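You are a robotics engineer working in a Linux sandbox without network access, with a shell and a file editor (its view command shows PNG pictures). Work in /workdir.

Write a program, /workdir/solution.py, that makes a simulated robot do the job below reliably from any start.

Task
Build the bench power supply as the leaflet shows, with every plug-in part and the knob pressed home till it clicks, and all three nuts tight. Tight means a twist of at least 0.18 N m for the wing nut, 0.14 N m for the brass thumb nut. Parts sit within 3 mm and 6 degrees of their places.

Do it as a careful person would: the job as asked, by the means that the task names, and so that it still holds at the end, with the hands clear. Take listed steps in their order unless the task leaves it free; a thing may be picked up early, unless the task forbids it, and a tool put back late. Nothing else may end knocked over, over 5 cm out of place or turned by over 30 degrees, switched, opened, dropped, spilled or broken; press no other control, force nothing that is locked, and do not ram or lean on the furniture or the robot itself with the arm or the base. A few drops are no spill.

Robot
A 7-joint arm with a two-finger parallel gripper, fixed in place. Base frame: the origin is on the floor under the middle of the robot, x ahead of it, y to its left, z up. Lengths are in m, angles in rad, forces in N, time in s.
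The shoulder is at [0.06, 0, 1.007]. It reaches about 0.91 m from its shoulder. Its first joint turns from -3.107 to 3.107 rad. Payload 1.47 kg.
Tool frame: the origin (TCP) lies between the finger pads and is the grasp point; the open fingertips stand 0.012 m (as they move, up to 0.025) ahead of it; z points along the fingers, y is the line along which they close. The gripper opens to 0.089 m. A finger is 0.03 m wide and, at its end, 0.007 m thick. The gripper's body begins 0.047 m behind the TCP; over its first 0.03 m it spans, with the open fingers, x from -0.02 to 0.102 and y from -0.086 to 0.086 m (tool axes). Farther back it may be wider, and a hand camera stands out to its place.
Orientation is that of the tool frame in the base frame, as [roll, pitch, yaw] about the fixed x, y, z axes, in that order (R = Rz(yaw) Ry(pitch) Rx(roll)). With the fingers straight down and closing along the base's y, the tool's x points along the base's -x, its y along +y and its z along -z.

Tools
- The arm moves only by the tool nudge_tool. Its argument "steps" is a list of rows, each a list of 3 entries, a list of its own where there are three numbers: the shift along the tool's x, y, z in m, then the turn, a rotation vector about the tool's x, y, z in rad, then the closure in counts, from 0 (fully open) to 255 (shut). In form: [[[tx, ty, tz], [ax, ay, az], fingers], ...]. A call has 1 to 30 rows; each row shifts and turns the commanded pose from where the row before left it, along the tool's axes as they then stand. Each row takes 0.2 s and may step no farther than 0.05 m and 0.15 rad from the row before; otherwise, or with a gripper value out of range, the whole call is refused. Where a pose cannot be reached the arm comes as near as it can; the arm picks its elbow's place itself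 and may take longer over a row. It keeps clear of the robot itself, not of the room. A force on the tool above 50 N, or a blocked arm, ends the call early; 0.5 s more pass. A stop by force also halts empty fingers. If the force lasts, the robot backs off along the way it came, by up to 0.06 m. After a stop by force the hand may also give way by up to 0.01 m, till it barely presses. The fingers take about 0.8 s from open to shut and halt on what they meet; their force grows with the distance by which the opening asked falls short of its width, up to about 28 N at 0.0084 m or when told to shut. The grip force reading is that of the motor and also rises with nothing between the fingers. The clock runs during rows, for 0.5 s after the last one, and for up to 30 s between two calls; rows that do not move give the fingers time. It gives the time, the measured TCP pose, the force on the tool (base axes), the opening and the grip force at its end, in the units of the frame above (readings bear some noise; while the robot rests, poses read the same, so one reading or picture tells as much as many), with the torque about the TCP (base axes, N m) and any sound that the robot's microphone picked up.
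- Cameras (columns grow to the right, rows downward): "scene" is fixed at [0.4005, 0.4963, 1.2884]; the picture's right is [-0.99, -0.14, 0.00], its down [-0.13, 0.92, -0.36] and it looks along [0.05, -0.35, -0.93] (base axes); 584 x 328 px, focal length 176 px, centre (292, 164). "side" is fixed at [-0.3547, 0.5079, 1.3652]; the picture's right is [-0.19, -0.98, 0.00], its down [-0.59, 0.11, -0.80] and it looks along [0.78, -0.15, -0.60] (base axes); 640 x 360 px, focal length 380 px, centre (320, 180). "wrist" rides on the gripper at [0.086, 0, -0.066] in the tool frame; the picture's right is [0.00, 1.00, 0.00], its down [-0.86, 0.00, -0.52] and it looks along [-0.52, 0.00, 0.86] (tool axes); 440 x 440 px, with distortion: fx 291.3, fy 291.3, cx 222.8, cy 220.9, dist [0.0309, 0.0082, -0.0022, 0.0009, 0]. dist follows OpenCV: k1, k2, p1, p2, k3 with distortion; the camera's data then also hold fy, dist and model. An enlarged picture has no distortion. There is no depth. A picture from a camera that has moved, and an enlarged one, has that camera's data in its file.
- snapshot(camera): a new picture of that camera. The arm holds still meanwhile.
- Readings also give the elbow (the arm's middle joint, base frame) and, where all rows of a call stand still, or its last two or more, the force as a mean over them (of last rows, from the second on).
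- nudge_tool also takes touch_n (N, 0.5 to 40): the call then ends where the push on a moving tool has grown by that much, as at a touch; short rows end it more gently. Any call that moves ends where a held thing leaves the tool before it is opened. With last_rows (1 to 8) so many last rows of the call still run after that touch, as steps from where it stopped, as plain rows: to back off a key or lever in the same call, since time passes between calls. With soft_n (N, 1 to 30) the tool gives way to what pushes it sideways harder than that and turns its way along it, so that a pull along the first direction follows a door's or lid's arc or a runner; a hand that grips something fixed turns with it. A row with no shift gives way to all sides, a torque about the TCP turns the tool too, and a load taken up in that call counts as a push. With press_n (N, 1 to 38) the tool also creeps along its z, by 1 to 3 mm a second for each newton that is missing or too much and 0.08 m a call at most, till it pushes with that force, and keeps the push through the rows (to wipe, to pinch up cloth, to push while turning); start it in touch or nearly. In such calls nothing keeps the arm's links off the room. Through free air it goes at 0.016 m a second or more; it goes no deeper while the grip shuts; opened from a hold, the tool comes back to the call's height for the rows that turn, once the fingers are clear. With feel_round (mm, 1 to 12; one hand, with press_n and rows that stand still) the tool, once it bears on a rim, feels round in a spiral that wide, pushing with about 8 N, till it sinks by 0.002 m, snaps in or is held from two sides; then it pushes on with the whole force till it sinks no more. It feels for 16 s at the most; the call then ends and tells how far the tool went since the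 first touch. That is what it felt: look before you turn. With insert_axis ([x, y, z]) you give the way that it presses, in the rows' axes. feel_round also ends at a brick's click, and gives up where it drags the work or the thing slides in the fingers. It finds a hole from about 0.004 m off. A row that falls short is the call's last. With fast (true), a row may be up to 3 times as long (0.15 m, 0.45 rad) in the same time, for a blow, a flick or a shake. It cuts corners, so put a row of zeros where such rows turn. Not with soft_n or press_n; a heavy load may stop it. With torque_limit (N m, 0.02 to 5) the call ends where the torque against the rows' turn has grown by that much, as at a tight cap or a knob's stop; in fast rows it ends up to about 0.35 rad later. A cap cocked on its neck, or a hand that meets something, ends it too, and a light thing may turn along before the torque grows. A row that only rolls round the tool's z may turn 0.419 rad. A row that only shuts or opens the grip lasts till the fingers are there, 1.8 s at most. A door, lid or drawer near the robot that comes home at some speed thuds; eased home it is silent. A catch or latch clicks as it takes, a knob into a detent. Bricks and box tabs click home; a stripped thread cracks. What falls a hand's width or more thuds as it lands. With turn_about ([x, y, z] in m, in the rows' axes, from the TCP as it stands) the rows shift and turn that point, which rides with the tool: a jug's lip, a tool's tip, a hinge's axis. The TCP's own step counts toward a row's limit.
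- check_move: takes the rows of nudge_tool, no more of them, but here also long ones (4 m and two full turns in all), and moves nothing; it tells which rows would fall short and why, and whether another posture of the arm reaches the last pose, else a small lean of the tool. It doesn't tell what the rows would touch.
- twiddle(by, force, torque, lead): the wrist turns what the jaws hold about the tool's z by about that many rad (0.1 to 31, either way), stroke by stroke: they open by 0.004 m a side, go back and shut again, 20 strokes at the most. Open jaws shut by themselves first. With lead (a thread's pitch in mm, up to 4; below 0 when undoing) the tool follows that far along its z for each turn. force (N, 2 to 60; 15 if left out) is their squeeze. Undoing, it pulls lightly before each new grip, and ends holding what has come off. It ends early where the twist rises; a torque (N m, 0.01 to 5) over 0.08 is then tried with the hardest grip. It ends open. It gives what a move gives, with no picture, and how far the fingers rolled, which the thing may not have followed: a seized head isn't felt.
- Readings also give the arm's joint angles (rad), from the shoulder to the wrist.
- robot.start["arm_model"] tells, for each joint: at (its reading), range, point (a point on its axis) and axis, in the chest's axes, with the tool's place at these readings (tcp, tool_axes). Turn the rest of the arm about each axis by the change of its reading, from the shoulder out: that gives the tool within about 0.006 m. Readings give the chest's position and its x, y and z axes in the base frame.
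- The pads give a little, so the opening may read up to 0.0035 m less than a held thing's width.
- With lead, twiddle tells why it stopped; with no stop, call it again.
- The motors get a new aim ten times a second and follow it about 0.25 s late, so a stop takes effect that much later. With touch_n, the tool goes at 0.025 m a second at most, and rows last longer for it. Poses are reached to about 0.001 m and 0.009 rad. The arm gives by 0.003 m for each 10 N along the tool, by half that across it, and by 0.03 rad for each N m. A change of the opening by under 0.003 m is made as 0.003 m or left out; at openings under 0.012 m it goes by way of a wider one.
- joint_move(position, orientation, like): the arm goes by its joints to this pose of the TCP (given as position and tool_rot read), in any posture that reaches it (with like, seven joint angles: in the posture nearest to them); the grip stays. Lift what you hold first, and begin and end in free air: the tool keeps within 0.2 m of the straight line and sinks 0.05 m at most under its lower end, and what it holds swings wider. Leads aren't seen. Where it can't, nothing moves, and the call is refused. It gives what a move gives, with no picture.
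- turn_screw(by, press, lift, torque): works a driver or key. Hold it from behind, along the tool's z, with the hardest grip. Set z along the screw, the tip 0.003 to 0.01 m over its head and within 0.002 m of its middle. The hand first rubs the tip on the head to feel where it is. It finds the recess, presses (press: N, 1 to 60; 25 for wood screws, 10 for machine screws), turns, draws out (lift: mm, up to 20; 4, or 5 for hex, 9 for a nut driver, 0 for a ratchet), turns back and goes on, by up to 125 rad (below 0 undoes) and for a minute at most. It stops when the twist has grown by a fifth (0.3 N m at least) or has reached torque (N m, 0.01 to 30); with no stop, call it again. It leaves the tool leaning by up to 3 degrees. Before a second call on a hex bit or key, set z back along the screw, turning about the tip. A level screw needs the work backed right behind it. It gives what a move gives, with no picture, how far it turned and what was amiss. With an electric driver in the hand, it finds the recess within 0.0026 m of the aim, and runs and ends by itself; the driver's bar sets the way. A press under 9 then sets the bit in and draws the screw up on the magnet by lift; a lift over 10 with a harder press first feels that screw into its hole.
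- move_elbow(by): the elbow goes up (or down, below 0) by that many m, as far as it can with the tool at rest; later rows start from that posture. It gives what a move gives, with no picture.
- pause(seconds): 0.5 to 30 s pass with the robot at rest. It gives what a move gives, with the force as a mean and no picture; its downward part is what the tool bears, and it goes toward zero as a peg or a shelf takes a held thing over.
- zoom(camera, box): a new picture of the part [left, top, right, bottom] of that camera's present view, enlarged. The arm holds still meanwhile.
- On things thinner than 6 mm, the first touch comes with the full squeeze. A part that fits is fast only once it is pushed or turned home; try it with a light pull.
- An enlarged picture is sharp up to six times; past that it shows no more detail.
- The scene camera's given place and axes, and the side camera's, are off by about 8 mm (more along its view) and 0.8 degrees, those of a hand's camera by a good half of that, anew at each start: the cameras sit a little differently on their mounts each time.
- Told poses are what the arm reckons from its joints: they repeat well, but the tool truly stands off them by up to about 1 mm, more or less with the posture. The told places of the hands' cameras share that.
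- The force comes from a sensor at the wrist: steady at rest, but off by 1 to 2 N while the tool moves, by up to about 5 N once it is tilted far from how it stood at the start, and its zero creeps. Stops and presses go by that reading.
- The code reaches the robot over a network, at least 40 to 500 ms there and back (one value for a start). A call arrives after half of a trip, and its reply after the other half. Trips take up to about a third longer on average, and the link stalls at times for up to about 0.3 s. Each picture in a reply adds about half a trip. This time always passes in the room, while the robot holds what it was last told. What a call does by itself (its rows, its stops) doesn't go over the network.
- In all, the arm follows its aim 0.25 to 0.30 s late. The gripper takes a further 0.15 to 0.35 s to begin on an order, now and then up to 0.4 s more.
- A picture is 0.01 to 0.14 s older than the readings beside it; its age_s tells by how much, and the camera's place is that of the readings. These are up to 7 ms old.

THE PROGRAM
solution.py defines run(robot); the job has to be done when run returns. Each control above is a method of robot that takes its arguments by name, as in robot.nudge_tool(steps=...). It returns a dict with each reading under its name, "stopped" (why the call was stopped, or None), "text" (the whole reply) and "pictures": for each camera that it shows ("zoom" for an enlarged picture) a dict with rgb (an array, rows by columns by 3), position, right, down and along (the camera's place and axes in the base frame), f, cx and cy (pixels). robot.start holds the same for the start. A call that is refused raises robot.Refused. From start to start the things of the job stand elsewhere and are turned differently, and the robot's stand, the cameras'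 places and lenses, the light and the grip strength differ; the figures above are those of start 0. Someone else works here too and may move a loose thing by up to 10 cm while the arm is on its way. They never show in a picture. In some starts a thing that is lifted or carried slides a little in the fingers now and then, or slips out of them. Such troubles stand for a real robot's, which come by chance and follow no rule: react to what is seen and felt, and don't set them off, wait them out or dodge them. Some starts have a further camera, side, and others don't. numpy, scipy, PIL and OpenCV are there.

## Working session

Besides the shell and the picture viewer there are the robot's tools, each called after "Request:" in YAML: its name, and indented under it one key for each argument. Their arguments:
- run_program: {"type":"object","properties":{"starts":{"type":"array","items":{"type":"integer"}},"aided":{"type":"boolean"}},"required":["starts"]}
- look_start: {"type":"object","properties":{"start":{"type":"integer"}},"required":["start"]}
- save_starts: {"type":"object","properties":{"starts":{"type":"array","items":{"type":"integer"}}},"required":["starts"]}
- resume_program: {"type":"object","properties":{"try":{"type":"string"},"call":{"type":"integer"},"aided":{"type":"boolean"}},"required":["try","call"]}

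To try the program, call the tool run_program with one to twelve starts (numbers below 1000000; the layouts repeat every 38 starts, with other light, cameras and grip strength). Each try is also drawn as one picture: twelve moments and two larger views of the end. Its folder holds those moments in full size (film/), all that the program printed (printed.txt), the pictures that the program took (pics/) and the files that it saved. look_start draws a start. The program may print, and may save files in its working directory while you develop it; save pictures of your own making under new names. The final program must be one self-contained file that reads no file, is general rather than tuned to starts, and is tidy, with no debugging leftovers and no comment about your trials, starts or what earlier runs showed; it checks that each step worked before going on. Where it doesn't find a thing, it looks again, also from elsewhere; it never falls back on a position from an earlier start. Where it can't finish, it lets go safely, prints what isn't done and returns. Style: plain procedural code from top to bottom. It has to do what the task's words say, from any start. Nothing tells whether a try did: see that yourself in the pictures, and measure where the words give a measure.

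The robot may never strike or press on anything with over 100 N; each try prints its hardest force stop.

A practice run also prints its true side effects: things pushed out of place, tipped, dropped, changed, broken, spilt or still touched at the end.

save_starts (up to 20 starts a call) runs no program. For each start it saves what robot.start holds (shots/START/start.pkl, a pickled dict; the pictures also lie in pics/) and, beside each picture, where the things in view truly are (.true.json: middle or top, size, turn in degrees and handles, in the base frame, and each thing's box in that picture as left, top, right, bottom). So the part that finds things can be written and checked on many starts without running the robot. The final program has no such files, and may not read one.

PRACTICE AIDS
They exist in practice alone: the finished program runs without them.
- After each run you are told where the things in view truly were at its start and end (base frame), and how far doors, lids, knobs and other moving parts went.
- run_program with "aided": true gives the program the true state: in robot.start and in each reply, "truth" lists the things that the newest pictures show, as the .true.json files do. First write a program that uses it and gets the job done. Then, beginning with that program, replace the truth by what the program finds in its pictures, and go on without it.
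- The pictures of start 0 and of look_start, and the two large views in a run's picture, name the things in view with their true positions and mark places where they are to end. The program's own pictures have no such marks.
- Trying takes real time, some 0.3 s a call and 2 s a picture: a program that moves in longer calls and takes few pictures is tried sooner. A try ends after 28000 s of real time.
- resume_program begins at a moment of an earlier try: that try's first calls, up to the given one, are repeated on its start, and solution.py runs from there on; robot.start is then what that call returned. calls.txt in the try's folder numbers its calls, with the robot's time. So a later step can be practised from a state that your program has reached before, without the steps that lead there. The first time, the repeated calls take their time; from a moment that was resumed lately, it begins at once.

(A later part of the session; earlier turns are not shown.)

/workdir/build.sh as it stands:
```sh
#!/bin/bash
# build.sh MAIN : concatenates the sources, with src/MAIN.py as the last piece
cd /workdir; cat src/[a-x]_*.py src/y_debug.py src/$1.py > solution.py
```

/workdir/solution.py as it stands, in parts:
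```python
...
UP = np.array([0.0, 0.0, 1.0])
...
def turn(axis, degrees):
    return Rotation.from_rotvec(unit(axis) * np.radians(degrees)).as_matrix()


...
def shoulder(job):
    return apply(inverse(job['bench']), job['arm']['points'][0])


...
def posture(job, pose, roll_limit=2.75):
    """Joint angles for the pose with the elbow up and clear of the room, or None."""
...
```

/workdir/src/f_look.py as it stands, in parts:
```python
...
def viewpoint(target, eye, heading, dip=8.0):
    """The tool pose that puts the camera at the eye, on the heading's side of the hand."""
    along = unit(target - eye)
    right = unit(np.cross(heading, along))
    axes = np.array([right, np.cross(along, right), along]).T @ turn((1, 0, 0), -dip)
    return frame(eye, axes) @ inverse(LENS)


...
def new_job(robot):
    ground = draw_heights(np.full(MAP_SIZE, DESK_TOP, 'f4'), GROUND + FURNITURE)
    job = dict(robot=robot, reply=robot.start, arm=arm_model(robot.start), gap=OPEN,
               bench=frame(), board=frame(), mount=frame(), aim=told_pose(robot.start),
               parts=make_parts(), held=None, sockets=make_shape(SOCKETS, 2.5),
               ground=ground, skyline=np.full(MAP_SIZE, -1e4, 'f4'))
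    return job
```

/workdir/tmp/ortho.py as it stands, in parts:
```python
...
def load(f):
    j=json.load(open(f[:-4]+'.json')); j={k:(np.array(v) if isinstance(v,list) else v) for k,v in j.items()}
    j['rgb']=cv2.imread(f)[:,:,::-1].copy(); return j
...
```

```bash
cd /workdir && cat src/a_geom.py src/b_models.py
```

```text
import cv2
import numpy as np
from scipy.spatial.transform import Rotation

UP = np.array([0.0, 0.0, 1.0])


# ---------------------------------------------------------------- poses

def unit(v):
    v = np.asarray(v, float)
    return v / np.maximum(np.linalg.norm(v, axis=-1, keepdims=True), 1e-12)


def turn(axis, degrees):
    return Rotation.from_rotvec(unit(axis) * np.radians(degrees)).as_matrix()


def frame(position=(0, 0, 0), axes=np.eye(3)):
    pose = np.eye(4)
    pose[:3, :3], pose[:3, 3] = axes, position
    return pose


def inverse(pose):
    return frame(-pose[:3, :3].T @ pose[:3, 3], pose[:3, :3].T)


def apply(pose, points):
    return np.asarray(points, float) @ pose[:3, :3].T + pose[:3, 3]


def shifted(pose, offset):
    return frame(offset) @ pose


def raised(pose, height):
    return shifted(pose, UP * height)


def twist(step):
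    """The pose made by a shift (mm) and a rotation vector (rad)."""
    return frame(step[:3], Rotation.from_rotvec(step[3:]).as_matrix())


def rotation_vector(axes):
    return Rotation.from_matrix(axes[:3, :3]).as_rotvec()


def degrees_between(a, b):
    return np.degrees(np.arccos(np.clip(unit(a) @ unit(b), -1, 1)))


def swing(a, b):
    """The shortest rotation that takes direction a to direction b."""
    return turn(np.cross(a, b), degrees_between(a, b))


# ---------------------------------------------------------------- shapes

def prism(low, high, colour, fillet=0.0):
    """A convex solid between two rings of corners."""
    low, high = np.array(low, float), np.array(high, float)
    middle = (low.mean(0) + high.mean(0)) / 2
    sides = np.cross(np.roll(low, -1, 0) - low, high - low)
    cap = np.cross(low[1] - low[0], low[2] - low[1])
    normals = unit(np.vstack([sides, cap, cap]))
    anchors = np.vstack([low, low[0], high[0]])
    normals *= np.sign(np.sum(normals * (anchors - middle), 1))[:, None]
    return dict(low=low, high=high, normals=normals, offsets=np.sum(normals * anchors, 1),
                colour=colour, fillet=fillet)


def box(x, y, z, colour, fillet=0.0, at=(0, 0)):
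    """A box of x by y, from z[0] up to z[1]."""
    ring = np.array([[-x, -y], [x, -y], [x, y], [-x, y]]) / 2 + at
    return prism(np.c_[ring, [z[0]] * 4], np.c_[ring, [z[1]] * 4], colour, fillet)


def rod(diameter, z, colour, fillet=0.0, at=(0, 0), top=None, sides=28):
    """A cylinder, or a cone's stump if its top has another diameter."""
    angles = (np.arange(sides) + 0.5) * 2 * np.pi / sides
    ring = np.c_[np.cos(angles), np.sin(angles)] / 2
    return prism(np.c_[ring * diameter + at, [z[0]] * sides],
                 np.c_[ring * (top or diameter) + at, [z[1]] * sides], colour, fillet)


def moved(solids, pose):
    return [prism(apply(pose, s['low']), apply(pose, s['high']), s['colour'], s['fillet'])
            for s in solids]


def inside(solids, points, margin=0.0):
    found = np.zeros(len(points), bool)
    for s in solids:
        found |= (points @ s['normals'].T - s['offsets']).max(1) < margin
    return found


def hidden(solids, points, eye):
    """Which points have one of the solids between them and the eye."""
    rays = unit(eye - points)
    found = np.zeros(len(points), bool)
    for s in solids:
        room = s['offsets'] - 0.05 - points @ s['normals'].T
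        rate = rays @ s['normals'].T
        reach = room / np.where(np.abs(rate) < 1e-9, 1e-9, rate)
        enter = np.where(rate < 0, reach, 0.0).max(1)
        leave = np.where(rate >= 0, reach, 1e9).min(1)
        found |= np.maximum(enter, 0.0) < leave
    return found


def edge_samples(solids, spacing):
    """Rows of point, direction, the two faces' normals, fillet and length along all edges."""
    rows = []
    for s in solids:
        low, high, normals, n = s['low'], s['high'], s['normals'], len(s['low'])
        for i in range(n):
            j = (i + 1) % n
            for a, b, other in ((low[i], low[j], n), (high[i], high[j], n + 1),
                                (low[i], high[i], (i - 1) % n)):
                length = np.linalg.norm(b - a)
                count = max(1, int(length / spacing + 0.37))
                if length > 0.3:
                    rest = np.r_[(b - a) / length, normals[i], normals[other], s['fillet'],
                                 length / count]
                    rows += [np.r_[a + (b - a) * (k + 0.5) / count, rest] for k in range(count)]
    rows = np.array(rows)
    return rows[~inside(solids, rows[:, :3], -0.1)]


def face_samples(solids, spacing):
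    """Points on the outside of the solids, with their normals times their areas and colours."""
    points, areas, colours = [], [], []
    for s in solids:
        low, high, n = s['low'], s['high'], len(s['low'])
        quads = [(low[i], low[(i + 1) % n], high[(i + 1) % n], high[i], i) for i in range(n)]
        for ring, face in ((low, n), (high, n + 1)):
            quads += [(ring[i], ring[i + 1], ring[n - 2 - i], ring[n - 1 - i], face)
                      for i in range(n // 2 - 1)]
        for a, b, c, d, face in quads:
            across = max(1, round(np.linalg.norm(b - a + c - d) / 2 / spacing))
            along = max(1, round(np.linalg.norm(d - a + c - b) / 2 / spacing))
            u, v = np.meshgrid((np.arange(across) + 0.5) / across, (np.arange(along) + 0.5) / along)
            u, v = u.reshape(-1, 1), v.reshape(-1, 1)
            area = np.linalg.norm(np.cross(c - a, d - b)) / 2 / len(u)
            points.append((a + (b - a) * u) * (1 - v) + (d + (c - d) * u) * v)
            areas += [s['normals'][face] * area] * len(u)
            colours += [s['colour']] * len(u)
    points, areas, colours = np.vstack(points), np.array(areas), np.array(colours)
    outer = ~inside(solids, points + 0.02 * unit(areas))
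    return points[outer], areas[outer], colours[outer]


# ---------------------------------------------------------------- the kit and the bench
# A part's frame has its origin in the middle of the face it sits on, and its axes as mounted.

def pins(x, y, places):
    return [box(x, y, (-6, 0), 'steel', at=place) for place in places]


def hole(diameter, z, at=(0, 0), colour='hole'):
    return rod(diameter, (z - 0.05, z + 0.05), colour, at=at, sides=16)


def relay(colour):
    return [box(21, 28, (0, 5), 'black', 0.7), box(21, 28, (5, 34), colour, 0.7),
            box(12.4, 4, (34, 34.8), 'black', at=(0, 9)),
            *pins(5, 1.6, [(-5, 6.3), (5, 6.3)]), *pins(1.6, 5.6, [(0, -7)])]


def fuse(colour):
    return [box(29, 9, (0, 19), colour, 0.7), box(29, 10.2, (19, 22), colour, 0.5),
            *pins(8, 1.6, [(-8.5, 0), (8.5, 0)])]


def wing(side):
    ring = [(5, 2.3), (8.9, 2.3), (16, 10.3), (16, 16.7), (10, 16.7), (5, 8.2)]
    return prism([(side * x, -1.5, z) for x, z in ring], [(side * x, 1.5, z) for x, z in ring],
                 'steel')


def kind(solids, colour, symmetry, grips, **more):
    """symmetry: like turns about z (0 if round). grips: closing axis, width, z from and to,
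    half breadth of the face that the pads meet."""
    return dict(solids=solids, colour=colour, symmetry=symmetry, grips=grips, **more)


RELAY_GRIPS = [('y', 28, 0, 34, 10.5), ('x', 21, 0, 34, 14)]
FUSE_GRIPS = [('y', 10.2, 0, 22, 14.5), ('x', 29, 0, 22, 4.5)]
KINDS = {
    'rubber pad': kind([rod(54, (0, 2.6), 'rubber', 0.4, sides=32), hole(7, 2.6), hole(7, 0)],
                       'rubber', 0, [('x', 54, 0, 2.6, 0)], reversible=True),
    'transformer': kind([rod(50.2, (0, 4), 'copper', top=58.2, sides=32),
                         rod(58.2, (4, 24), 'copper', sides=32),
                         rod(58.2, (24, 28), 'copper', top=50.2, sides=32),
                         rod(28, (-0.05, 28.05), 'core')],
                        'copper', 0, [('x', 58.2, 4, 24, 0), ('z', 28, 14, 14, 25)],
                        reversible=True),
    'clamp disc': kind([rod(48, (0, 2), 'black', sides=32), rod(47.4, (2, 6), 'steel', 0.3, sides=32),
                        hole(7, 6), hole(7, 0)], 'steel', 0, [('x', 48, 0, 6, 0)]),
    'wing nut': kind([rod(13.6, (0, 8.5), 'steel', 0.5), hole(6.5, 0), hole(6.5, 8.5),
                      wing(-1), wing(1)],
                     'steel', 2, [('x', 32, 10.3, 16.7, 1.5), ('y', 13.6, 0, 8.5, 0)]),
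    'capacitor': kind([rod(25, (0, 2), 'blue', 1.0), rod(25.3, (2, 6), 'steel'),
                       rod(25, (6, 31), 'blue'), rod(25.3, (31, 35), 'yellow'),
                       rod(25, (35, 42), 'blue', 1.2), rod(19.8, (42, 42.1), 'steel')],
                      'blue', 0, [('x', 25.3, 2, 41, 0), ('z', 42, 21, 21, 9)]),
    'rectifier': kind([box(28, 28, (0, 11), 'black', 0.8), box(28, 28, (11, 14), 'steel'),
                       *[box(1.6, 28, (14, 30), 'steel', at=(x, 0))
                         for x in np.linspace(-13.2, 13.2, 6)],
                       *pins(6, 1.6, [(-8, -8), (8, -8), (-8, 8), (8, 8)])],
                      'steel', 2, [('x', 28, 0, 30, 14), ('y', 28, 0, 30, 14)]),
    'terminal block': kind([box(13, 31, (0, 23), 'green', 0.7),
                            *pins(2, 2, [(0, -10), (0, 0), (0, 10)]),
                            *[rod(5.6, (23, 23.3), 'steel', at=(0, y), sides=12) for y in (-10, 0, 10)]],
                           'green', 2, [('x', 13, 0, 23, 15.5), ('y', 31, 0, 23, 6.5)],
                           holders=[(345, 30)]),
    'regulator card': kind([box(10, 60, (0, 10), 'black', 0.3),
                            box(2, 58, (10, 52), 'card', at=(-3.2, 0)),
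                            box(9, 26, (14, 48), 'black', 0.3, at=(2.3, 14.2)),
                            *[box(7.3, 9, (37, 47), 'blue', 0.7, at=(1.45, y)) for y in (-8.2, -20.4)],
                            *pins(1.6, 17, [(0, 14)]), *pins(1.6, 27, [(0, -13)])],
                           'card', 1, [('y', 58, 12, 52, 1), ('x', 11, 14, 48, 24)],
                           holders=[(344, 130)]),
    'orange relay': kind(relay('orange'), 'orange', 1, RELAY_GRIPS),
    'white relay': kind(relay('white'), 'white', 1, RELAY_GRIPS),
    'purple relay': kind(relay('purple'), 'purple', 1, RELAY_GRIPS),
    'red fuse': kind(fuse('red'), 'red', 2, FUSE_GRIPS, holders=[(-200, 90), (-200, 145)]),
    'yellow fuse': kind(fuse('yellow'), 'yellow', 2, FUSE_GRIPS, holders=[(-200, 90), (-200, 145)]),
    'spacer': kind([rod(14, (0, 35), 'white'), hole(5.8, 0), hole(5.8, 35)], 'white', 0,
                   [('x', 14, 0, 35, 0), ('z', 35, 17.5, 17.5, 5)], reversible=True),
    'meter panel': kind([box(180, 40, (0, 6), 'black'), box(52, 28, (6, 13), 'white', 0.5, at=(-22, 0)),
                         box(44, 20, (13, 13.05), 'red', at=(-22, 0)),
                         rod(11.6, (6, 8), 'steel', at=(34, 0), sides=12),
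                         rod(6, (8, 17.3), 'steel', 0.7, at=(34, 0), sides=16),
                         hole(6.3, 6, (-75, 0)), hole(6.3, 6, (75, 0))],
                        'black', 1, [('y', 40, 0, 6, 20)]),
    'knob': kind([rod(22.1, (0, 10.5), 'red'), rod(22.1, (10.5, 14.5), 'red'),
                  rod(22.1, (14.5, 17), 'red', top=19), hole(6.5, 0)],
                 'red', 0, [('x', 22.1, 0, 15, 0), ('z', 17, 8.5, 8.5, 8)]),
    'thumb nut': kind([rod(12.7, (0, 3), 'brass'), rod(20, (3, 13), 'brass', 0.5),
                       hole(5.6, 0), hole(5.6, 13)],
                      'brass', 0, [('x', 20, 3, 13, 0), ('z', 13, 6.5, 6.5, 5)]),
}

# The leaflet's steps in their order: the part, its seat on the board, and how it is fixed.
LEAFLET = [
    ('rubber pad', (-97, 209, 12), 'thread'), ('transformer', (-97, 209, 14.6), 'thread'),
    ('clamp disc', (-97, 209, 42.6), 'thread'), ('wing nut', (-97, 209, 48.6), 'screw'),
    ('capacitor', (20, 216, 12), 'plug'), ('capacitor', (64, 216, 12), 'plug'),
    ('rectifier', (-30, 216, 20), 'plug'),
    ('terminal block', (116, 132, 20), 'plug'), ('regulator card', (116, 206, 20), 'plug'),
    ('purple relay', (64, 158, 20), 'plug'), ('white relay', (26, 158, 20), 'plug'),
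    ('orange relay', (-12, 158, 20), 'plug'),
    ('yellow fuse', (-62, 144, 20), 'plug'), ('red fuse', (-108, 144, 20), 'plug'),
    ('spacer', (-75, 100, 12), 'thread'), ('spacer', (75, 100, 12), 'thread'),
    ('meter panel', (0, 100, 47), 'thread'),
    ('knob', (34, 100, 55), 'plug'),
    ('thumb nut', (-75, 100, 53), 'screw'), ('thumb nut', (75, 100, 53), 'screw'),
]

BOARD_MIDDLE = np.array([0.0, 162.3, 12.0])
SOCKETS = [
    *[box(26.8, 33.8, (12, 28), 'black', at=(x, 158)) for x in (-12, 26, 64)],
    *[box(34.8, 14.8, (12, 28), 'black', at=(x, 144)) for x in (-108, -62)],
    box(33.8, 33.8, (12, 28), 'white', at=(-30, 216)),
    box(15.8, 65.8, (12, 28), 'white', at=(116, 206)),
    box(18.8, 36.8, (12, 28), 'card', at=(116, 132)),
    *[rod(31.2, (12, 24.2), 'mirror', at=(x, 216)) for x in (20, 64)],
    *[hole(28.7, 24.2, (x, 216), 'mirror') for x in (20, 64)],
    *[rod(4.9, (12, 59), 'mirror', 1.0, at=(x, 100), sides=12) for x in (-75, 75)],
    rod(5.9, (12, 57), 'mirror', 1.0, at=(-97, 209), sides=12),
]
BOARD = [box(268, 170, (0, 10), 'steel', at=BOARD_MIDDLE[:2]),
         box(262, 164, (10, 12), 'board', at=BOARD_MIDDLE[:2])]
HOLDERS = [
    *[box(27, 34, (0, 8), 'black', at=(x, 215)) for x in (200, 260, 320)],
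    *[box(35, 15, (0, 8), 'black', at=(-200, y)) for y in (90, 145)],
    box(19, 37, (0, 8), 'black', at=(345, 30)), box(34, 34, (0, 8), 'black', at=(-265, 210)),
    box(16, 66, (0, 8), 'black', at=(344, 130)),
]
RESTS = [
    *[box(20, 8, (0, 6), 'wood', at=(x, y)) for x in (-124, 124) for y in (73, 251.5)],
    *[box(8, 20, (0, 6), 'wood', at=(x, y)) for x in (-139, 139) for y in (86, 238.5)],
    *[rod(5.5, (0, 10), 'wood', at=(x, 69), sides=8) for x in (187, 241)],
    *[rod(30, (0, 10), 'wood', at=(-340, y)) for y in (30, 210)],
    *[rod(5.5, (10, 18), 'wood', at=(-340, y), sides=8) for y in (30, 210)],
    *[box(12, 40, (0, 10), 'wood', at=(x, 0)) for x in (-50, 50)],
]
DESK_TOP = -11.0
GROUND = [box(1310, 600, (-30, DESK_TOP - 0.1), 'wood', at=(211, 218)),
          box(872, 590, (-20, DESK_TOP), 'mat', at=(-2, 217)),
          box(792, 305, (DESK_TOP, -0.1), 'wood', at=(0, 108.5)),
          box(786, 299, (-1, 0), 'plate', at=(0, 108.5))]
FURNITURE = [
    prism([(-214, 277, -11), (214, 277, -11), (214, 430, -11), (-214, 430, -11)],
          [(-214, 423, 255), (214, 423, 255), (214, 430, 255), (-214, 430, 255)], 'any'),
    box(290, 230, (-11, 82), 'any', at=(365, 390)), box(225, 215, (-11, 75), 'any', at=(-335, 400)),
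    box(190, 215, (-11, 28), 'any', at=(600, 100)), box(300, 300, (-11, 36), 'any', at=(572, -237)),
    box(240, 260, (-11, 150), 'any', at=(600, -240)), box(1400, 40, (-11, 900), 'any', at=(100, 530)),
]


def make_shape(solids, spacing):
    corners = np.vstack([np.vstack([s['low'], s['high']]) for s in solids])
    middle = (corners.min(0) + corners.max(0)) / 2
    return dict(solids=solids, edges=edge_samples(solids, spacing), corners=corners, middle=middle,
                radius=np.linalg.norm(corners - middle, axis=1).max())


def make_parts():
    """One record for each part of the leaflet; its pose is None until it has been found."""
    shapes = {}
    for name, info in KINDS.items():
        shape = make_shape(info['solids'], 2.5 if name == 'meter panel' else 1.2)
        area = np.linalg.norm(face_samples(info['solids'], 5)[1], axis=1).sum()
        shapes[name] = {**info, **shape, 'name': name,
                        'faces': face_samples(info['solids'], np.sqrt(area / 500))}
    return [dict(name=name, shape=shapes[name], pose=None, mounted=False) for name, _, _ in LEAFLET]


def middle_of(part):
    return apply(part['pose'], part['shape']['middle'])


def solids_of(parts):
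    return [s for p in parts if p['pose'] is not None for s in moved(p['shape']['solids'], p['pose'])]


def others(job, part=None):
    return [p for p in job['parts'] if p is not part and p is not job['held']]


def fixtures(job):
    return HOLDERS + RESTS + moved(BOARD + SOCKETS, job['board'])


# ---------------------------------------------------------------- the hand

OPEN = 89.0
LENS = frame((86, 0, -66), np.array([[0, 1, 0], [-0.8563, 0, -0.5165], [-0.5165, 0, 0.8563]]).T)


def tip_depth(gap):
    """How far the fingertips stand ahead of the TCP."""
    return 25.0 - 0.0108 * (gap / 2 - 9.8) ** 2


def finger_solids(gap):
    tip, solids = tip_depth(gap), []
    for side in (-1, 1):
        solids += [box(32, 8, (tip - 40, tip + 0.5), 'any', at=(0, side * (gap / 2 + 3.5))),
                   box(19, 8, (tip - 45, tip - 7), 'any', at=(0, side * (gap / 2 + 10.5))),
                   box(30, 45, (-80, tip - 39), 'any', at=(0, side * (gap / 2 + 24)))]
    return solids


def lattice(xs, ys, zs):
    return np.stack(np.meshgrid(xs, ys, zs), -1).reshape(-1, 3).astype(float)


def finger_points(width, gap):
    """Points round the fingers as they close from this gap on a thing of this width."""
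    tip = max(tip_depth(width), tip_depth(gap))
    pad = np.linspace(width / 2 + 0.7, gap / 2 + 7, 5)
    back = gap / 2 + np.array([10.5, 13.5])
    one = np.vstack([
        lattice(np.linspace(-13.5, 13.5, 10), pad, [tip]),
        lattice([-15.5, 15.5], pad, tip - np.array([2, 5, 8, 12, 16, 21, 27, 33, 39])),
        lattice([-7, -2, 2, 7], back, [tip - 8]),
        lattice([-8.5, 8.5], back, tip - np.array([11, 17, 24, 32])),
        *[lattice([-14, 0, 14], [gap / 2 + y], [tip - z])
          for y, z in ((10, 40), (17, 42), (23, 49), (30, 53), (37, 55), (44, 58))]])
    return np.vstack([one, one * [1, -1, 1]])


BODY_POINTS = np.vstack([
    lattice(np.linspace(-23, 23, 5), np.linspace(-48, 48, 9), [-47]),
    *[lattice([-x, x], np.linspace(-48, 48, 9), [z]) for x, z in ((27, -62), (30, -80), (36, -115))],
    lattice([-54, -42], [-18, -6, 6, 18], [-79, -100, -121]),
    *[lattice([x], [-12, 0, 12], [z])
      for x, z in ((74, -76), (84, -67), (94, -61), (101, -72), (108, -83), (60, -92), (48, -102))],
    *[lattice([50 * np.cos(a)], [50 * np.sin(a)], [-150, -190]) for a in np.arange(12) * np.pi / 6]])


# ---------------------------------------------------------------- room to move

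MAP_CORNER = np.array([-620.0, -300.0])
MAP_SIZE = (860, 1340)
MARGINS = (0.7, 1.5, 3.0, 5.0)


def draw_heights(heights, solids):
    for s in solids:
        corners = np.vstack([s['low'], s['high']])[:, :2] - MAP_CORNER
        x0, y0 = np.maximum(np.floor(corners.min(0)).astype(int), 0)
        x1, y1 = np.minimum(np.ceil(corners.max(0)).astype(int) + 1, MAP_SIZE[::-1])
        if x1 <= x0 or y1 <= y0:
            continue
        x, y = np.meshgrid(np.arange(x0, x1) + MAP_CORNER[0], np.arange(y0, y1) + MAP_CORNER[1])
        top, bottom = np.full(x.shape, 1e4), np.full(x.shape, -1e4)
        for (nx, ny, nz), offset in zip(s['normals'], s['offsets']):
            level = (offset + 0.3 * np.hypot(nx, ny) - nx * x - ny * y) / (nz if abs(nz) > 1e-6 else 1e-6)
            top, bottom = (np.minimum(top, level), bottom) if nz >= -1e-6 else (top, np.maximum(bottom, level))
        patch = heights[y0:y1, x0:x1]
        patch[:] = np.where(top >= bottom, np.maximum(patch, top), patch)
    return heights


def widen(heights, margin):
    reach = int(np.ceil(margin))
    x, y = np.meshgrid(*[np.arange(-reach, reach + 1)] * 2)
    return cv2.dilate(heights, (np.hypot(x, y) <= margin + 0.35).astype('u1'))


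def height_maps(job, part=None):
    """The height of all things but this part and the held one, widened by each of the margins."""
    heights = draw_heights(job['ground'].copy(), fixtures(job) + solids_of(others(job, part)))
    return {margin: widen(heights, margin) for margin in (*MARGINS, 9.0)}


def height_at(heights, points):
    cells = (points[..., :2] - (MAP_CORNER - 0.5)).astype(int)
    return heights[np.clip(cells[..., 1], 0, MAP_SIZE[0] - 1), np.clip(cells[..., 0], 0, MAP_SIZE[1] - 1)]


def headroom(heights, poses, points):
    """How far the points could sink, at each of the poses, before they touch."""
    poses = np.asarray(poses)
    placed = points @ np.swapaxes(poses[..., :3, :3], -1, -2) + poses[..., None, :3, 3]
    return (placed[..., 2] - height_at(heights, placed)).min(-1)
```

```bash
cd /workdir && cat src/c_edges.py src/e_arm.py src/f_look.py src/y_debug.py src/z_survey.py
```

```text
# ---------------------------------------------------------------- fitting a shape to edges

def project(view, points):
    """Pixels and depths of points of the bench frame."""
    local = (points - view['camera'][:3, 3]) @ view['camera'][:3, :3]
    depth = np.maximum(local[..., 2], 1.0)
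    return local[..., :2] * (view['f'] / depth)[..., None] + view['centre'], depth


def within(view, pixels, border=0):
    height, width = view['rgb'].shape[:2]
    return ((pixels >= border) & (pixels <= np.array([width, height]) - 1 - border)).all(-1)


def outline(shape, pose, view, screens=()):
    """The shape's edge points that the view sees: indices, places in the shape's frame."""
    rows = shape['edges']
    eye = apply(inverse(pose), view['camera'][:3, 3])
    rays = unit(eye - rows[:, :3])
    first, second, fillet = rows[:, 6:9], rows[:, 9:12], rows[:, 12:13]
    facing_a, facing_b = np.sum(rays * first, 1), np.sum(rays * second, 1)
    bend = np.sum(first * second, 1)
    rim = facing_a * facing_b < 0
    crease = (np.minimum(facing_a, facing_b) > 0.12) & (bend < 0.85)
    end_on = np.abs(np.sum(rays * rows[:, 3:6], 1)) > 0.97
    outward = unit(np.cross(rows[:, 3:6], rays))
    outward *= np.sign(np.sum(outward * (first + second), 1))[:, None]
    outward[~rim] = unit(first + second)[~rim]
    points = rows[:, :3] + fillet * (outward - (first + second) / (1 + bend)[:, None])
    seen = np.where((rim | crease) & ~end_on)[0]
    seen = seen[within(view, project(view, apply(pose, points[seen]))[0], 4)]
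    seen = seen[~hidden(shape['solids'], rows[seen, :3], eye)]
    seen = seen[~hidden(screens, apply(pose, rows[seen, :3]), view['camera'][:3, 3])]
    return seen, points[seen]


def match_edges(shape, pose, view, reach, screens=()):
    """For each edge point, the nearest clear edge of the picture within reach (mm)."""
    seen, points = outline(shape, pose, view, screens)
    if len(seen) == 0:
        return None
    pixels, depth = project(view, apply(pose, points))
    ahead = project(view, apply(pose, points + shape['edges'][seen, 3:6]))[0] - pixels
    scale = view['f'] / np.median(depth)
    along = unit(ahead)
    across = along[:, ::-1] * [-1, 1]
    span = max(2.5, reach * scale)
    pitch = max(0.7, span / 14)
    steps = np.arange(-int(span / pitch) - 2, int(span / pitch) + 3) * pitch
    line = pixels[:, None] + across[:, None] * steps[None, :, None]
    picture = view['smooth'] if pitch > 1.5 else view['tone']
    profile = sum(cv2.remap(picture, (line + along[:, None] * side).astype('f4'), None,
                            cv2.INTER_LINEAR, borderMode=cv2.BORDER_REPLICATE)
                  for side in np.array([-1, 0, 1]) * max(1.2, 0.3 * scale)) / 3
    slope = np.linalg.norm(profile[:, 2:] - profile[:, :-2], axis=2) / (2 * pitch)
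    left, middle, right = slope[:, :-2], slope[:, 1:-1], slope[:, 2:]
    strength = middle / (middle + 6.0) * ((middle >= left) & (middle > right) & (middle > 1.5))
    best = np.argmax(strength * np.exp(-0.5 * (steps[2:-2] / (0.75 * span)) ** 2), 1)
    left, middle, right, strength = (a[np.arange(len(best)), best]
                                     for a in (left, middle, right, strength))
    fraction = 0.5 * (left - right) / np.minimum(left - 2 * middle + right, -1e-6)
    offset = steps[2:-2][best] + np.clip(fraction, -0.5, 0.5) * pitch
    return dict(view=view, seen=seen, points=points, across=across, scale=scale,
                found=pixels + across * offset[:, None], strength=strength,
                length=shape['edges'][seen, 13] * np.linalg.norm(ahead, axis=1) / scale)


def misfit(match, pose):
    """How far (mm) the edges found lie beside the edges of the shape at this pose."""
    pixels = project(match['view'], apply(pose, match['points']))[0]
    return np.sum((pixels - match['found']) * match['across'], 1) / match['scale']


def solve(errors, weights, size, reach, prior):
    """Robust Gauss-Newton; prior(x) gives extra errors that are not down-weighted."""
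    x = np.zeros(size)
    probes = np.eye(size) * 1e-5
    error, extra = errors(x), prior(x)
    slopes = np.array([errors(p) - error for p in probes]).T / 1e-5
    extra_slopes = np.array([prior(p) - extra for p in probes]).T / 1e-5
    for width in (0.6, 0.4, 0.3, 0.25):
        w = weights / (1 + ((error + slopes @ x) / (width * reach)) ** 2) ** 2
        x = -np.linalg.solve(slopes.T @ (slopes * w[:, None]) + extra_slopes.T @ extra_slopes,
                             slopes.T @ (w * error) + extra_slopes.T @ extra)
    return x


def fit_edges(shape, pose, views, reaches=(2.5, 1.5, 1.0, 0.6, 0.5), screens=(), belief=None):
    """Refines a pose; belief(pose) gives errors for what else is known about it."""
    damping = np.array([1, 1, 1, 10, 10, 10]) * 0.25
    for reach in reaches:
        matches = [match_edges(shape, pose, v, reach, [*screens, *v['screens']]) for v in views]
        matches = [m for m in matches if m]
        if not matches:
            break
        step = solve(
            lambda x: np.concatenate([misfit(m, pose @ twist(x)) for m in matches]),
            np.concatenate([m['strength'] * m['length'] for m in matches]), 6, reach,
            lambda x: np.r_[x * damping, belief(pose @ twist(x)) if belief else []])
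        pose = pose @ twist(step)
    return pose


def edge_support(shape, pose, views, screens=()):
    """The length (mm) of the shape's edges that the views confirm, and the length in view."""
    confirmed = total = 0.0
    for view in views:
        m = match_edges(shape, pose, view, 0.6, [*screens, *view['screens']])
        if m:
            near = np.exp(-0.5 * (misfit(m, pose) / max(0.3, 0.8 / m['scale'])) ** 2)
            confirmed += np.sum(m['length'] * near * np.minimum(1, m['strength'] / 0.4))
            total += m['length'].sum()
    return confirmed, total


# ---------------------------------------------------------------- the arm

class Setback(Exception):
    """A step did not work; the message says what was seen or felt."""


def arm_model(start):
    model, chest = start['arm_model'], np.array(start['chest position'])
    return dict(at=np.array(model['at']), range=np.array(model['range']),
                points=(np.array(model['point']) + chest) * 1000, axes=unit(model['axis']),
                tool=told_pose(start))


def told_pose(reply):
    return frame(np.array(reply['position']) * 1000,
                 Rotation.from_euler('xyz', reply['tool_rot']).as_matrix())


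def tool_pose(job):
    return inverse(job['bench']) @ told_pose(job['reply'])


def shoulder(job):
    return apply(inverse(job['bench']), job['arm']['points'][0])


def forward(job, angles):
    """The tool's pose and each joint's point and axis, in the bench frame."""
    arm, pose = job['arm'], inverse(job['bench'])
    turns = Rotation.from_rotvec(arm['axes'] * (angles - arm['at'])[:, None]).as_matrix()
    points, axes = np.zeros((7, 3)), np.zeros((7, 3))
    for i, (point, rotation) in enumerate(zip(arm['points'], turns)):
        points[i], axes[i] = apply(pose, point), pose[:3, :3] @ arm['axes'][i]
        pose = pose @ frame(point - rotation @ point, rotation)
    return pose @ arm['tool'], points, axes


def posture(job, pose, roll_limit=2.75):
    """Joint angles for the pose with the elbow up and clear of the room, or None."""
    x, y = apply(job['bench'], pose[:3, 3] - 250 * pose[:3, 2])[:2] - job['arm']['points'][0, :2]
    angles = np.array([np.arctan2(y, x), 0.0, 0.0, 1.7, 0.0, 1.2, 0.0])
    low, high = job['arm']['range'].T + [[0.08], [-0.08]]
    low[[3, 4, 6]], high[[4, 6]] = (0.35, -2.2, -9), (2.2, 9)
    now = forward(job, angles)[0]
    relative = now[:3, :3].T @ swing(pose[:3, 2], now[:3, 2]) @ pose[:3, :3]
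    angles[6] = np.arctan2(relative[1, 0], relative[0, 0])
    for _ in range(30):
        now, points, axes = forward(job, angles)
        error = np.r_[(pose - now)[:3, 3] / 300, rotation_vector(pose[:3, :3] @ now[:3, :3].T)]
        if np.linalg.norm(error) < 1e-3:
            angles[6] = (angles[6] + np.pi) % (2 * np.pi) - np.pi
            links = np.vstack([np.linspace(points[3], points[5], 6), points[6]])
            clear = (links[:, 2] - 60 > height_at(job['skyline'], links)).all()
            return angles if clear and abs(angles[6]) < roll_limit else None
        slopes = np.vstack([np.cross(axes, now[:3, 3] - points).T / 300, axes.T]) * [1, 1, 0.3, 1, 1, 1, 1]
        step = slopes.T @ np.linalg.solve(slopes @ slopes.T + 3e-4 * np.eye(6), error)
        step[2] *= 0.3
        angles = np.clip(angles + step * min(1.0, 0.5 / np.abs(step).max()), low, high)
    return None


def note_reply(job, reply):
    job['reply'] = reply
    if reply['stopped']:
        job['aim'] = tool_pose(job)
    return reply


def counts(gap):
    return int(np.clip(round(255 * (1 - gap / OPEN)), 0, 255))


def rows_through(job, poses, stride):
    rows, last = [], job['aim']
    for pose in poses:
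        shift, spin = (pose - last)[:3, 3], rotation_vector(last[:3, :3].T @ pose[:3, :3])
        count = int(max(np.linalg.norm(shift) / stride, np.linalg.norm(spin) / 0.14)) + 1
        for k in range(count):
            axes = last[:3, :3] @ Rotation.from_rotvec(spin * k / count).as_matrix()
            rows.append([(axes.T @ shift / count / 1000).tolist(), (spin / count).tolist(),
                         counts(job['gap'])])
        last = pose
    return rows


def glide(job, *poses, stride=40.0, **options):
    """Straight moves through the poses; gives the reason for a stop, or None."""
    rows = rows_through(job, poses, stride)
    job['aim'] = poses[-1]
    for first in range(0, len(rows), 30):
        reply = note_reply(job, job['robot'].nudge_tool(steps=rows[first:first + 30], **options))
        if reply['stopped']:
            return reply['stopped']
    return None


def travel(job, *poses, stride=40.0):
    """A move through free air, which has to arrive."""
    stopped = glide(job, *poses, stride=stride)
    if stopped:
        raise Setback(f'the move was stopped: {stopped}')
    if np.linalg.norm((tool_pose(job) - poses[-1])[:3, 3]) > 6:
        job['aim'] = tool_pose(job)
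        raise Setback('the arm fell short of its aim')


def set_gap(job, gap):
    job['gap'] = gap
    return glide(job, job['aim'])


def swing_to(job, pose, angles):
    """A move by the joints, high over the bench."""
    told = job['bench'] @ pose
    try:
        reply = job['robot'].joint_move(
            position=(told[:3, 3] / 1000).tolist(), like=angles.tolist(),
            orientation=Rotation.from_matrix(told[:3, :3]).as_euler('xyz').tolist())
    except job['robot'].Refused as refusal:
        raise Setback(f'no way to the pose: {refusal}') from None
    job['aim'] = pose
    if note_reply(job, reply)['stopped']:
        raise Setback(f'the move was stopped: {reply["stopped"]}')


def hand_points(job):
    gap = job['reply']['finger_gap'] * 1000
    points = [finger_points(gap, gap), BODY_POINTS]
    if job['held']:
        points.append(apply(job['in hand'], job['held']['shape']['edges'][::4, :3]))
    return np.vstack(points)


def go(job, goal, maps):
    """Up, across and down to a pose. A load is carried low, on a straight line if the arm can."""
    angles = posture(job, goal, 2.95)
    if angles is None:
        raise Setback('the pose is out of reach')
    start, now, points = job['aim'], np.array(job['reply']['joint angles']), hand_points(job)
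    count = int(max(np.linalg.norm((goal - start)[:2, 3]) / 36, np.abs(angles - now).sum() / 0.3,
                    np.abs(angles - now).max() / 0.13)) + 2
    arc = np.array([forward(job, now + (angles - now) * s)[0] for s in np.linspace(0, 1, count)])
    line = arc.copy()
    line[:, :3, 3] = np.linspace(start[:3, 3], goal[:3, 3], count)
    line[0], line[-1] = start, goal
    between = np.concatenate([[shifted(a, (b - a)[:3, 3] * s) for a, b in zip(line, line[1:])]
                              for s in (0, 0.33, 0.67, 1)])
    if job['held'] or np.abs(angles - now).max() < 0.25:
        if headroom(maps[9.0], between, points).min() < 10:
            line[:, 2, 3] = (between[:, 2, 3] + 12 - headroom(maps[9.0], between, points)).max()
        line[1:-1, 2, 3] = np.maximum(line[1:-1, 2, 3], line[[0, -1], 2, 3].min())
        if follows(job, line):
            for leg in ([line[0]], line[1:], [goal]):
                if not np.allclose(leg[-1], job['aim'], atol=0.01) or len(leg) > 1:
                    travel(job, *leg)
            return
    lift = max(0.0, 45 - min(headroom(maps[9.0], arc, points).min(),
                             headroom(maps[9.0], between, points).min()))
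    if lift > 0:
        travel(job, raised(start, lift))
    swing_to(job, raised(goal, lift), angles)
    if lift > 0:
        travel(job, goal)


def follows(job, poses):
    """Whether the arm can follow straight moves through the poses."""
    return True


# ---------------------------------------------------------------- looking

def camera_of(job, told):
    return inverse(job['bench']) @ told @ job['mount']


def make_view(job, picture):
    axes = Rotation.from_matrix(np.array([picture['right'], picture['down'], picture['along']]).T)
    told = frame(np.array(picture['position']) * 1000, axes.as_matrix())
    tone = picture['rgb'].astype('f4')
    gap = job['reply']['finger_gap'] * 1000
    return dict(rgb=picture['rgb'], f=picture['f'], told=told, camera=camera_of(job, told),
                centre=np.array([picture['cx'], picture['cy']]) - 0.5, tool=tool_pose(job),
                tone=cv2.GaussianBlur(tone, (0, 0), 0.7), smooth=cv2.GaussianBlur(tone, (0, 0), 1.6),
                screens=moved(finger_solids(gap), tool_pose(job)))


def look(job, target=None, radius=None):
    """An enlarged picture of the hand's camera, of all within the radius round the target."""
    lens = job['robot'].start['pictures']['wrist']
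    size = lens['rgb'].shape[0]
    half, middle = size / 2, np.array([size, size]) / 2
    if target is not None:
        x, y, z = apply(inverse(tool_pose(job) @ LENS @ job['mount']), target)
        half = np.clip(lens['f'] * radius * np.linalg.norm([x, y, z]) / z ** 2, size / 12, half)
        middle = np.clip(np.array([x, y]) * lens['f'] / z + [lens['cx'], lens['cy']], half, size - half)
    (left, top), side = (middle - half).astype(int).tolist(), int(2 * half)
    reply = job['robot'].zoom(camera='wrist', box=[left, top, left + side, top + side])
    return make_view(job, reply['pictures']['zoom'])


def viewpoint(target, eye, heading, dip=8.0):
    """The tool pose that puts the camera at the eye, on the heading's side of the hand."""
    along = unit(target - eye)
    right = unit(np.cross(heading, along))
    axes = np.array([right, np.cross(along, right), along]).T @ turn((1, 0, 0), -dip)
    return frame(eye, axes) @ inverse(LENS)


def go_to_see(job, target, distance, bearing, slant, maps):
    """Brings the camera near the wanted line of sight; bearing 0 is from beyond the target."""
    outward = unit((target - shoulder(job)) * [1, 1, 0])
    wanted = turn(UP, bearing) @ (outward * np.sin(np.radians(slant)) + UP * np.cos(np.radians(slant)))
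    for retreat in (0.0, 0.15, 0.3, 0.45, 0.6):
        eye = target + unit(wanted - outward * retreat) * distance
        side = (bearing + 180) % 360 - 180
        for yaw in (np.clip(side, -110, 110) if slant > 25 else 0, np.clip(side, -50, 50), 0):
            pose = viewpoint(target, eye, turn(UP, yaw) @ outward)
            if headroom(maps[9.0], pose, hand_points(job)) > 20 and posture(job, pose) is not None:
                go(job, pose, maps)
                return
    raise Setback('no place to look from')


def board_in(view):
    """The board's pose, from the orange oblong on the blue plate in a wide picture, or None."""
    red, green, blue = np.moveaxis(view['tone'] + 5, 2, 0)
    orange = ((red > 1.3 * green) & (green > 1.35 * blue)).astype('u1')
    plate = (blue > 1.12 * red) & (blue > 0.98 * green)
    orange = cv2.morphologyEx(orange, cv2.MORPH_CLOSE, np.ones((5, 5)))
    eye, axes = view['camera'][:3, 3], view['camera'][:3, :3]
    for contour in sorted(cv2.findContours(orange, cv2.RETR_EXTERNAL, cv2.CHAIN_APPROX_NONE)[0],
                          key=cv2.contourArea, reverse=True)[:5]:
        patch = cv2.fillConvexPoly(np.zeros_like(orange), cv2.convexHull(contour), 1)
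        border = cv2.dilate(patch, np.ones((21, 21))) > cv2.dilate(patch, np.ones((7, 7)))
        if patch.sum() < 2000 or plate[border].mean() < 0.35 or not within(view, contour, 2).all():
            continue
        rays = np.c_[(contour[:, 0] - view['centre']) / view['f'], np.ones(len(contour))] @ axes.T
        middle, sides, angle = cv2.minAreaRect((1000 * rays[:, :2] / -rays[:, 2:]).astype('f4'))
        if 1.45 < max(sides) / min(sides) < 1.75:
            drop = 1000 * (262 + 164) / sum(sides)
            place = eye + np.r_[np.array(middle) / 1000, -1] * drop
            return frame(place, turn(UP, angle + 90 * (sides[1] > sides[0])))
    return None


def level(pose):
    return pose[:2, 2] * 2000


def find_bench(job):
    """Looks round from high up for the board, and makes it the origin of the bench frame."""
    sockets, centre = job['sockets'], shoulder(job)
    for radius, height in ((470, 260), (380, 330), (560, 220)):
        for bearing in (22, -25, 65, -70):
            outward = turn(UP, bearing) @ [1, 0, 0]
            eye = centre + outward * (radius - 60) + UP * height
            pose = viewpoint(centre + outward * radius - UP * 250, eye, outward)
            angles = posture(job, pose)
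            if angles is None:
                continue
            if job['aim'][2, 3] < centre[2] + 80:
                travel(job, raised(job['aim'], centre[2] + 80 - job['aim'][2, 3]))
            swing_to(job, pose, angles)
            board = board_in(look(job))
            if board is None:
                continue
            view = look(job, board[:3, 3], 170)
            guesses = [fit_edges(sockets, board @ frame(axes=turn(UP, yaw)) @ frame(-BOARD_MIDDLE),
                                 [view], (8, 6, 4, 3, 2, 1.5), belief=level) for yaw in (0, 180)]
            support = [np.divide(*edge_support(sockets, guess, [view])) for guess in guesses]
            if max(support) > 0.4:
                move_frame(job, guesses[np.argmax(support)])
                job['skyline'] = widen(job['ground'], 45)
                return
    raise Setback('the board is nowhere to be seen')


def move_frame(job, change):
    job['bench'] = job['bench'] @ change
    job['aim'] = inverse(change) @ job['aim']


def calibrate(job):
    """Finds how the camera sits on its mount, and the board's pose, from views all round it."""
    sockets, maps, views = job['sockets'], height_maps(job), []
    for bearing, slant in ((0, 0), (100, 42), (60, 30), (180, 15), (-60, 30), (-100, 42)):
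        go_to_see(job, BOARD_MIDDLE, 290, bearing, slant, maps)
        views.append(look(job, BOARD_MIDDLE, 125))
    poses = [fit_edges(sockets, frame(), [v], (8, 6, 4, 3, 2, 1.5, 1), belief=level) for v in views]
    for reach in (1.0, 1.0, 1.0, 0.8, 0.6):
        matches = [match_edges(sockets, p, v, reach, v['screens']) for p, v in zip(poses, views)]

        def errors(x):
            return np.concatenate([
                misfit({**m, 'view': {**v, 'camera': v['camera'] @ twist(x[6:])}}, twist(x[:6]))
                for m, v in zip(matches, views)])

        weights = np.concatenate([m['strength'] * m['length'] for m in matches])
        step = solve(errors, weights, 12, max(reach, 4 * np.median(np.abs(errors(np.zeros(12))))),
                     lambda x: x * np.tile([0.3, 0.3, 0.3, 100, 100, 100], 2))
        job['mount'] = job['mount'] @ twist(step[6:])
        move_frame(job, twist(step[:6]))
        for view in views:
            view['screens'] = moved(view['screens'], inverse(twist(step[:6])))
            view['camera'] = camera_of(job, view['told'])
        poses = [frame()] * len(views)
    support = [np.divide(*edge_support(sockets, frame(), [view])) for view in views]
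    debug('calibrate', np.round(support, 2), np.round(job['mount'][:3, 3], 2), np.round(np.degrees(rotation_vector(job['mount'])), 2), np.round(job['bench'][:3, 3], 2), np.round(np.degrees(rotation_vector(job['bench'])), 2))
    if np.median(support) < 0.5:
        raise Setback('the views of the board do not agree')


ZONES = {'left': (-285, 100, 0), 'right': (325, 100, 0), 'middle': (10, 100, 0)}


def survey_views(job, zone):
    """Pictures of a third of the desk, in four tiles from each of two sides."""
    middle, maps, views = np.array(ZONES[zone], float), height_maps(job), []
    for bearing in (-90, 90):
        go_to_see(job, middle, 400, bearing, 18, maps)
        views += [look(job, middle + (x, y, 0), 100) for x in (-88, 88) for y in (-90, 90)]
    return views


def new_job(robot):
    ground = draw_heights(np.full(MAP_SIZE, DESK_TOP, 'f4'), GROUND + FURNITURE)
    job = dict(robot=robot, reply=robot.start, arm=arm_model(robot.start), gap=OPEN,
               bench=frame(), board=frame(), mount=frame(), aim=told_pose(robot.start),
               parts=make_parts(), held=None, sockets=make_shape(SOCKETS, 2.5),
               ground=ground, skyline=np.full(MAP_SIZE, -1e4, 'f4'))
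    return job


import pickle, time
LOGF = []
def debug(*a):
    if not LOGF: LOGF.append(open('log.txt', 'w'))
    print(*a, file=LOGF[0], flush=True)
def slim(v):
    return {k: x for k, x in v.items() if k in ('rgb', 'f', 'told', 'camera', 'centre', 'tool', 'screens')}
def run(robot):
    t=time.time()
    job = new_job(robot)
    find_bench(job); debug('bench',np.round(job['bench'][:3,3],1),job['reply']['clock'],time.time()-t,time.process_time())
    calibrate(job); debug(job['reply']['clock'],time.time()-t,time.process_time())
    V = {z: [slim(v) for v in survey_views(job, z)] for z in ('left', 'right')}
    debug(job['reply']['clock'],time.time()-t,time.process_time())
    maps=height_maps(job)
    go_to_see(job,np.array([0,310,50.]),330,180,20,maps); V['leaf']=[slim(look(job,np.array([150,305,35.]),60))]
    pickle.dump(dict(V=V, bench=job['bench'], mount=job['mount']), open('survey.pkl', 'wb'))
    debug('check', robot.check_move(steps=[[[0,0,-0.01],[0,0,0],0]]))
    debug('check', robot.check_move(steps=[[[0,0,-0.01],[0,0,0],0],[[0,0,0],[0,0,3.1],0],[[0,0,0],[0,0,1.1],0],[[0,0,-0.9],[0,0,0],0]]))
```

```bash
cd /workdir && sed -i 's/right = unit(np.cross(heading, along))/right = unit(np.cross(along, heading))/' src/f_look.py && ./build.sh z_survey && cat > tmp/t_post.py <<'E'
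import sys,pickle,numpy as np
sys.path.insert(0,'/workdir')
from solution import *
class R: pass
r=R(); r.start=pickle.load(open('shots/0/start.pkl','rb'))
job=new_job(r)
centre=shoulder(job); print(centre)
for radius, height in ((470, 260), (380, 330), (560, 220)):
    for bearing in (22, -25, 65, -70):
        outward = turn(UP, bearing) @ [1, 0, 0]
        eye = centre + outward * (radius - 60) + UP * height
        pose = viewpoint(centre + outward * radius - UP * 250, eye, outward)
        a=posture(job, pose); print(radius,bearing,np.round(pose[:3,3]),None if a is None else np.round(a,2))
E
python3 tmp/t_post.py
```

```text
[ 6.010e+01 -1.000e-01  1.007e+03]
470 22 [ 401.  138. 1167.] [ 0.38 -0.75 -0.    2.3   0.    1.07 -0.  ]
470 -25 [ 394. -156. 1167.] [-0.44 -0.75 -0.    2.3   0.    1.07 -0.  ]
470 65 [ 216.  334. 1167.] [ 1.13 -0.75 -0.    2.3   0.    1.07 -0.  ]
470 -70 [ 186. -346. 1167.] [-1.22 -0.75 -0.    2.3   0.    1.07 -0.  ]
380 22 [ 317.  104. 1238.] [ 0.38 -0.93 -0.    2.14  0.    1.42 -0.  ]
380 -25 [ 311. -117. 1238.] [-0.44 -0.93 -0.    2.14  0.    1.42 -0.  ]
380 65 [ 177.  251. 1238.] [ 1.13 -0.93 -0.    2.14  0.    1.42 -0.  ]
380 -70 [ 155. -260. 1238.] [-1.22 -0.93 -0.    2.14  0.    1.42 -0.  ]
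560 22 [ 486.  172. 1127.] [ 0.38 -0.46 -0.    2.23  0.    0.84 -0.  ]
560 -25 [ 476. -194. 1127.] [-0.44 -0.46 -0.    2.23  0.    0.84 -0.  ]
560 65 [ 254.  416. 1127.] [ 1.13 -0.46 -0.    2.23  0.    0.84 -0.  ]
560 -70 [ 217. -432. 1127.] [-1.22 -0.46 -0.    2.23  0.    0.84 -0.  ]
```

Request:
run_program:
  starts: [0]

```text
start 0: the program ran to its end; ended at 36 s after 40 calls; force stops 0; side effects: none; picture: runs/009_start0/film.png
truly, at the start (base frame, m): red rubber pad middle [0.233, 0.614, 0.762], turned -45.0 degrees; copper ring transformer middle [0.047, 0.446, 0.765], turned -44.0 degrees; steel clamp disc middle [0.105, 0.487, 0.764], turned -45.0 degrees; white spacer middle [0.485, 0.113, 0.768], turned -17.0 degrees; white spacer middle [0.661, 0.016, 0.768], turned -67.0 degrees; black meter panel middle [0.325, 0.226, 0.77], turned -45.0 degrees; wing nut middle [0.357, 0.559, 0.758], turned 138.0 degrees; orange plug-in relay middle [0.736, 0.084, 0.761], turned -34.0 degrees; white plug-in relay middle [0.616, 0.113, 0.761], turned 14.0 degrees; purple plug-in relay middle [0.686, 0.218, 0.761], turned -50.0 degrees; red blade fuse middle [0.113, 0.408, 0.756], turned -137.0 degrees; yellow blade fuse middle [0.256, 0.343, 0.756], turned -62.0 degrees; finned rectifier middle [0.177, 0.476, 0.765], turned -177.0 degrees; green regulator card middle [0.66, 0.074, 0.782], turned -45.0 degrees; green terminal block middle [0.579, -0.047, 0.757], turned -95.0 degrees; blue can capacitor middle [0.539, 0.146, 0.763], turned 84.0 degrees
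truly, at the end (base frame, m): red rubber pad middle [0.233, 0.614, 0.762], turned -45.0 degrees; copper ring transformer middle [0.047, 0.446, 0.765], turned -44.0 degrees; steel clamp disc middle [0.105, 0.487, 0.764], turned -45.0 degrees; white spacer middle [0.485, 0.113, 0.768], turned -17.0 degrees; white spacer middle [0.661, 0.016, 0.768], turned -67.0 degrees; black meter panel middle [0.325, 0.226, 0.77], turned -45.0 degrees; wing nut middle [0.357, 0.559, 0.758], turned 138.0 degrees; orange plug-in relay middle [0.736, 0.084, 0.761], turned -34.0 degrees; white plug-in relay middle [0.616, 0.113, 0.761], turned 14.0 degrees; purple plug-in relay middle [0.686, 0.218, 0.761], turned -50.0 degrees; red blade fuse middle [0.113, 0.408, 0.756], turned -137.0 degrees; yellow blade fuse middle [0.256, 0.343, 0.756], turned -62.0 degrees; finned rectifier middle [0.177, 0.476, 0.765], turned -177.0 degrees; green regulator card middle [0.66, 0.074, 0.782], turned -45.0 degrees; green terminal block middle [0.579, -0.047, 0.757], turned -95.0 degrees; blue can capacitor middle [0.539, 0.146, 0.763], turned 84.0 degrees
```

```bash
cd /workdir && cat runs/009_start0/log.txt; ls runs/009_start0 runs/009_start0/pics | head -70; cat runs/009_start0/calls.txt | cut -c1-150
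```

```text
bench [320.8 225.5 754.9] 5.0 7.167166709899902 1.367797622
calibrate [0.71 0.71 0.77 0.75 0.8  0.72] [-0.24 -0.8   5.4 ] [0.4  0.16 0.09] [325.42 226.23 750.5 ] [ 1.700e-01 -3.000e-02 -4.485e+01]
18.3 25.8364577293396 2.283273962
32.9 49.489359855651855 2.653679917
check {'stopped': None, 'text': 'every row is in reach', 'every row is in reach': '', 'pictures': {}}
check {'stopped': None, 'text': 'would fall short: row 3, 4 (row 3: joint 7 at its end (1 is at the shoulder); short by 0.0 m and 0.157 rad; no clear posture reaches the last pose from here)', 'would fall short': 'row 3, 4 (row 3: joint 7 at its end (1 is at the shoulder); short by 0.0 m and 0.157 rad; no clear posture reaches the last pose from here)', 'pictures': {}}
runs/009_start0:
calls.txt
film
film.png
log.txt
pics
printed.txt
solution.py
survey.pkl

runs/009_start0/pics:
000_scene.json
000_scene.png
000_side.json
000_side.png
000_wrist.json
000_wrist.png
003_zoom.json
003_zoom.png
005_zoom.json
005_zoom.png
007_zoom.json
007_zoom.png
009_zoom.json
009_zoom.png
012_zoom.json
012_zoom.png
014_zoom.json
014_zoom.png
017_zoom.json
017_zoom.png
019_zoom.json
019_zoom.png
022_zoom.json
022_zoom.png
023_zoom.json
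023_zoom.png
024_zoom.json
024_zoom.png
025_zoom.json
025_zoom.png
027_zoom.json
027_zoom.png
028_zoom.json
028_zoom.png
029_zoom.json
029_zoom.png
030_zoom.json
030_zoom.png
033_zoom.json
033_zoom.png
034_zoom.json
034_zoom.png
035_zoom.json
035_zoom.png
036_zoom.json
036_zoom.png
038_zoom.json
038_zoom.png
039_zoom.json
039_zoom.png
040_zoom.json
040_zoom.png
041_zoom.json
041_zoom.png
044_zoom.json
044_zoom.png
1 1.5 s nudge_tool
2 5.0 s joint_move
3 5.2 s zoom
4 5.5 s zoom
5 7.6 s joint_move
6 7.7 s zoom
7 10.1 s joint_move
8 10.2 s zoom
9 11.6 s joint_move
10 11.8 s zoom
11 14.2 s joint_move
12 14.4 s zoom
13 16.7 s joint_move
14 16.9 s zoom
15 18.3 s joint_move
16 18.5 s zoom
17 22.3 s joint_move
18 22.5 s zoom
19 22.7 s zoom
20 23.0 s zoom
21 23.2 s zoom
22 25.4 s joint_move
23 25.6 s zoom
24 25.9 s zoom
25 26.3 s zoom
26 26.6 s zoom
27 29.8 s joint_move
28 30.0 s zoom
29 30.2 s zoom
30 30.4 s zoom
31 30.7 s zoom
32 32.9 s joint_move
33 33.0 s zoom
34 33.2 s zoom
35 33.5 s zoom
36 33.7 s zoom
37 35.7 s joint_move
38 35.9 s zoom
39 36.1 s check_move
40 36.3 s check_move
```

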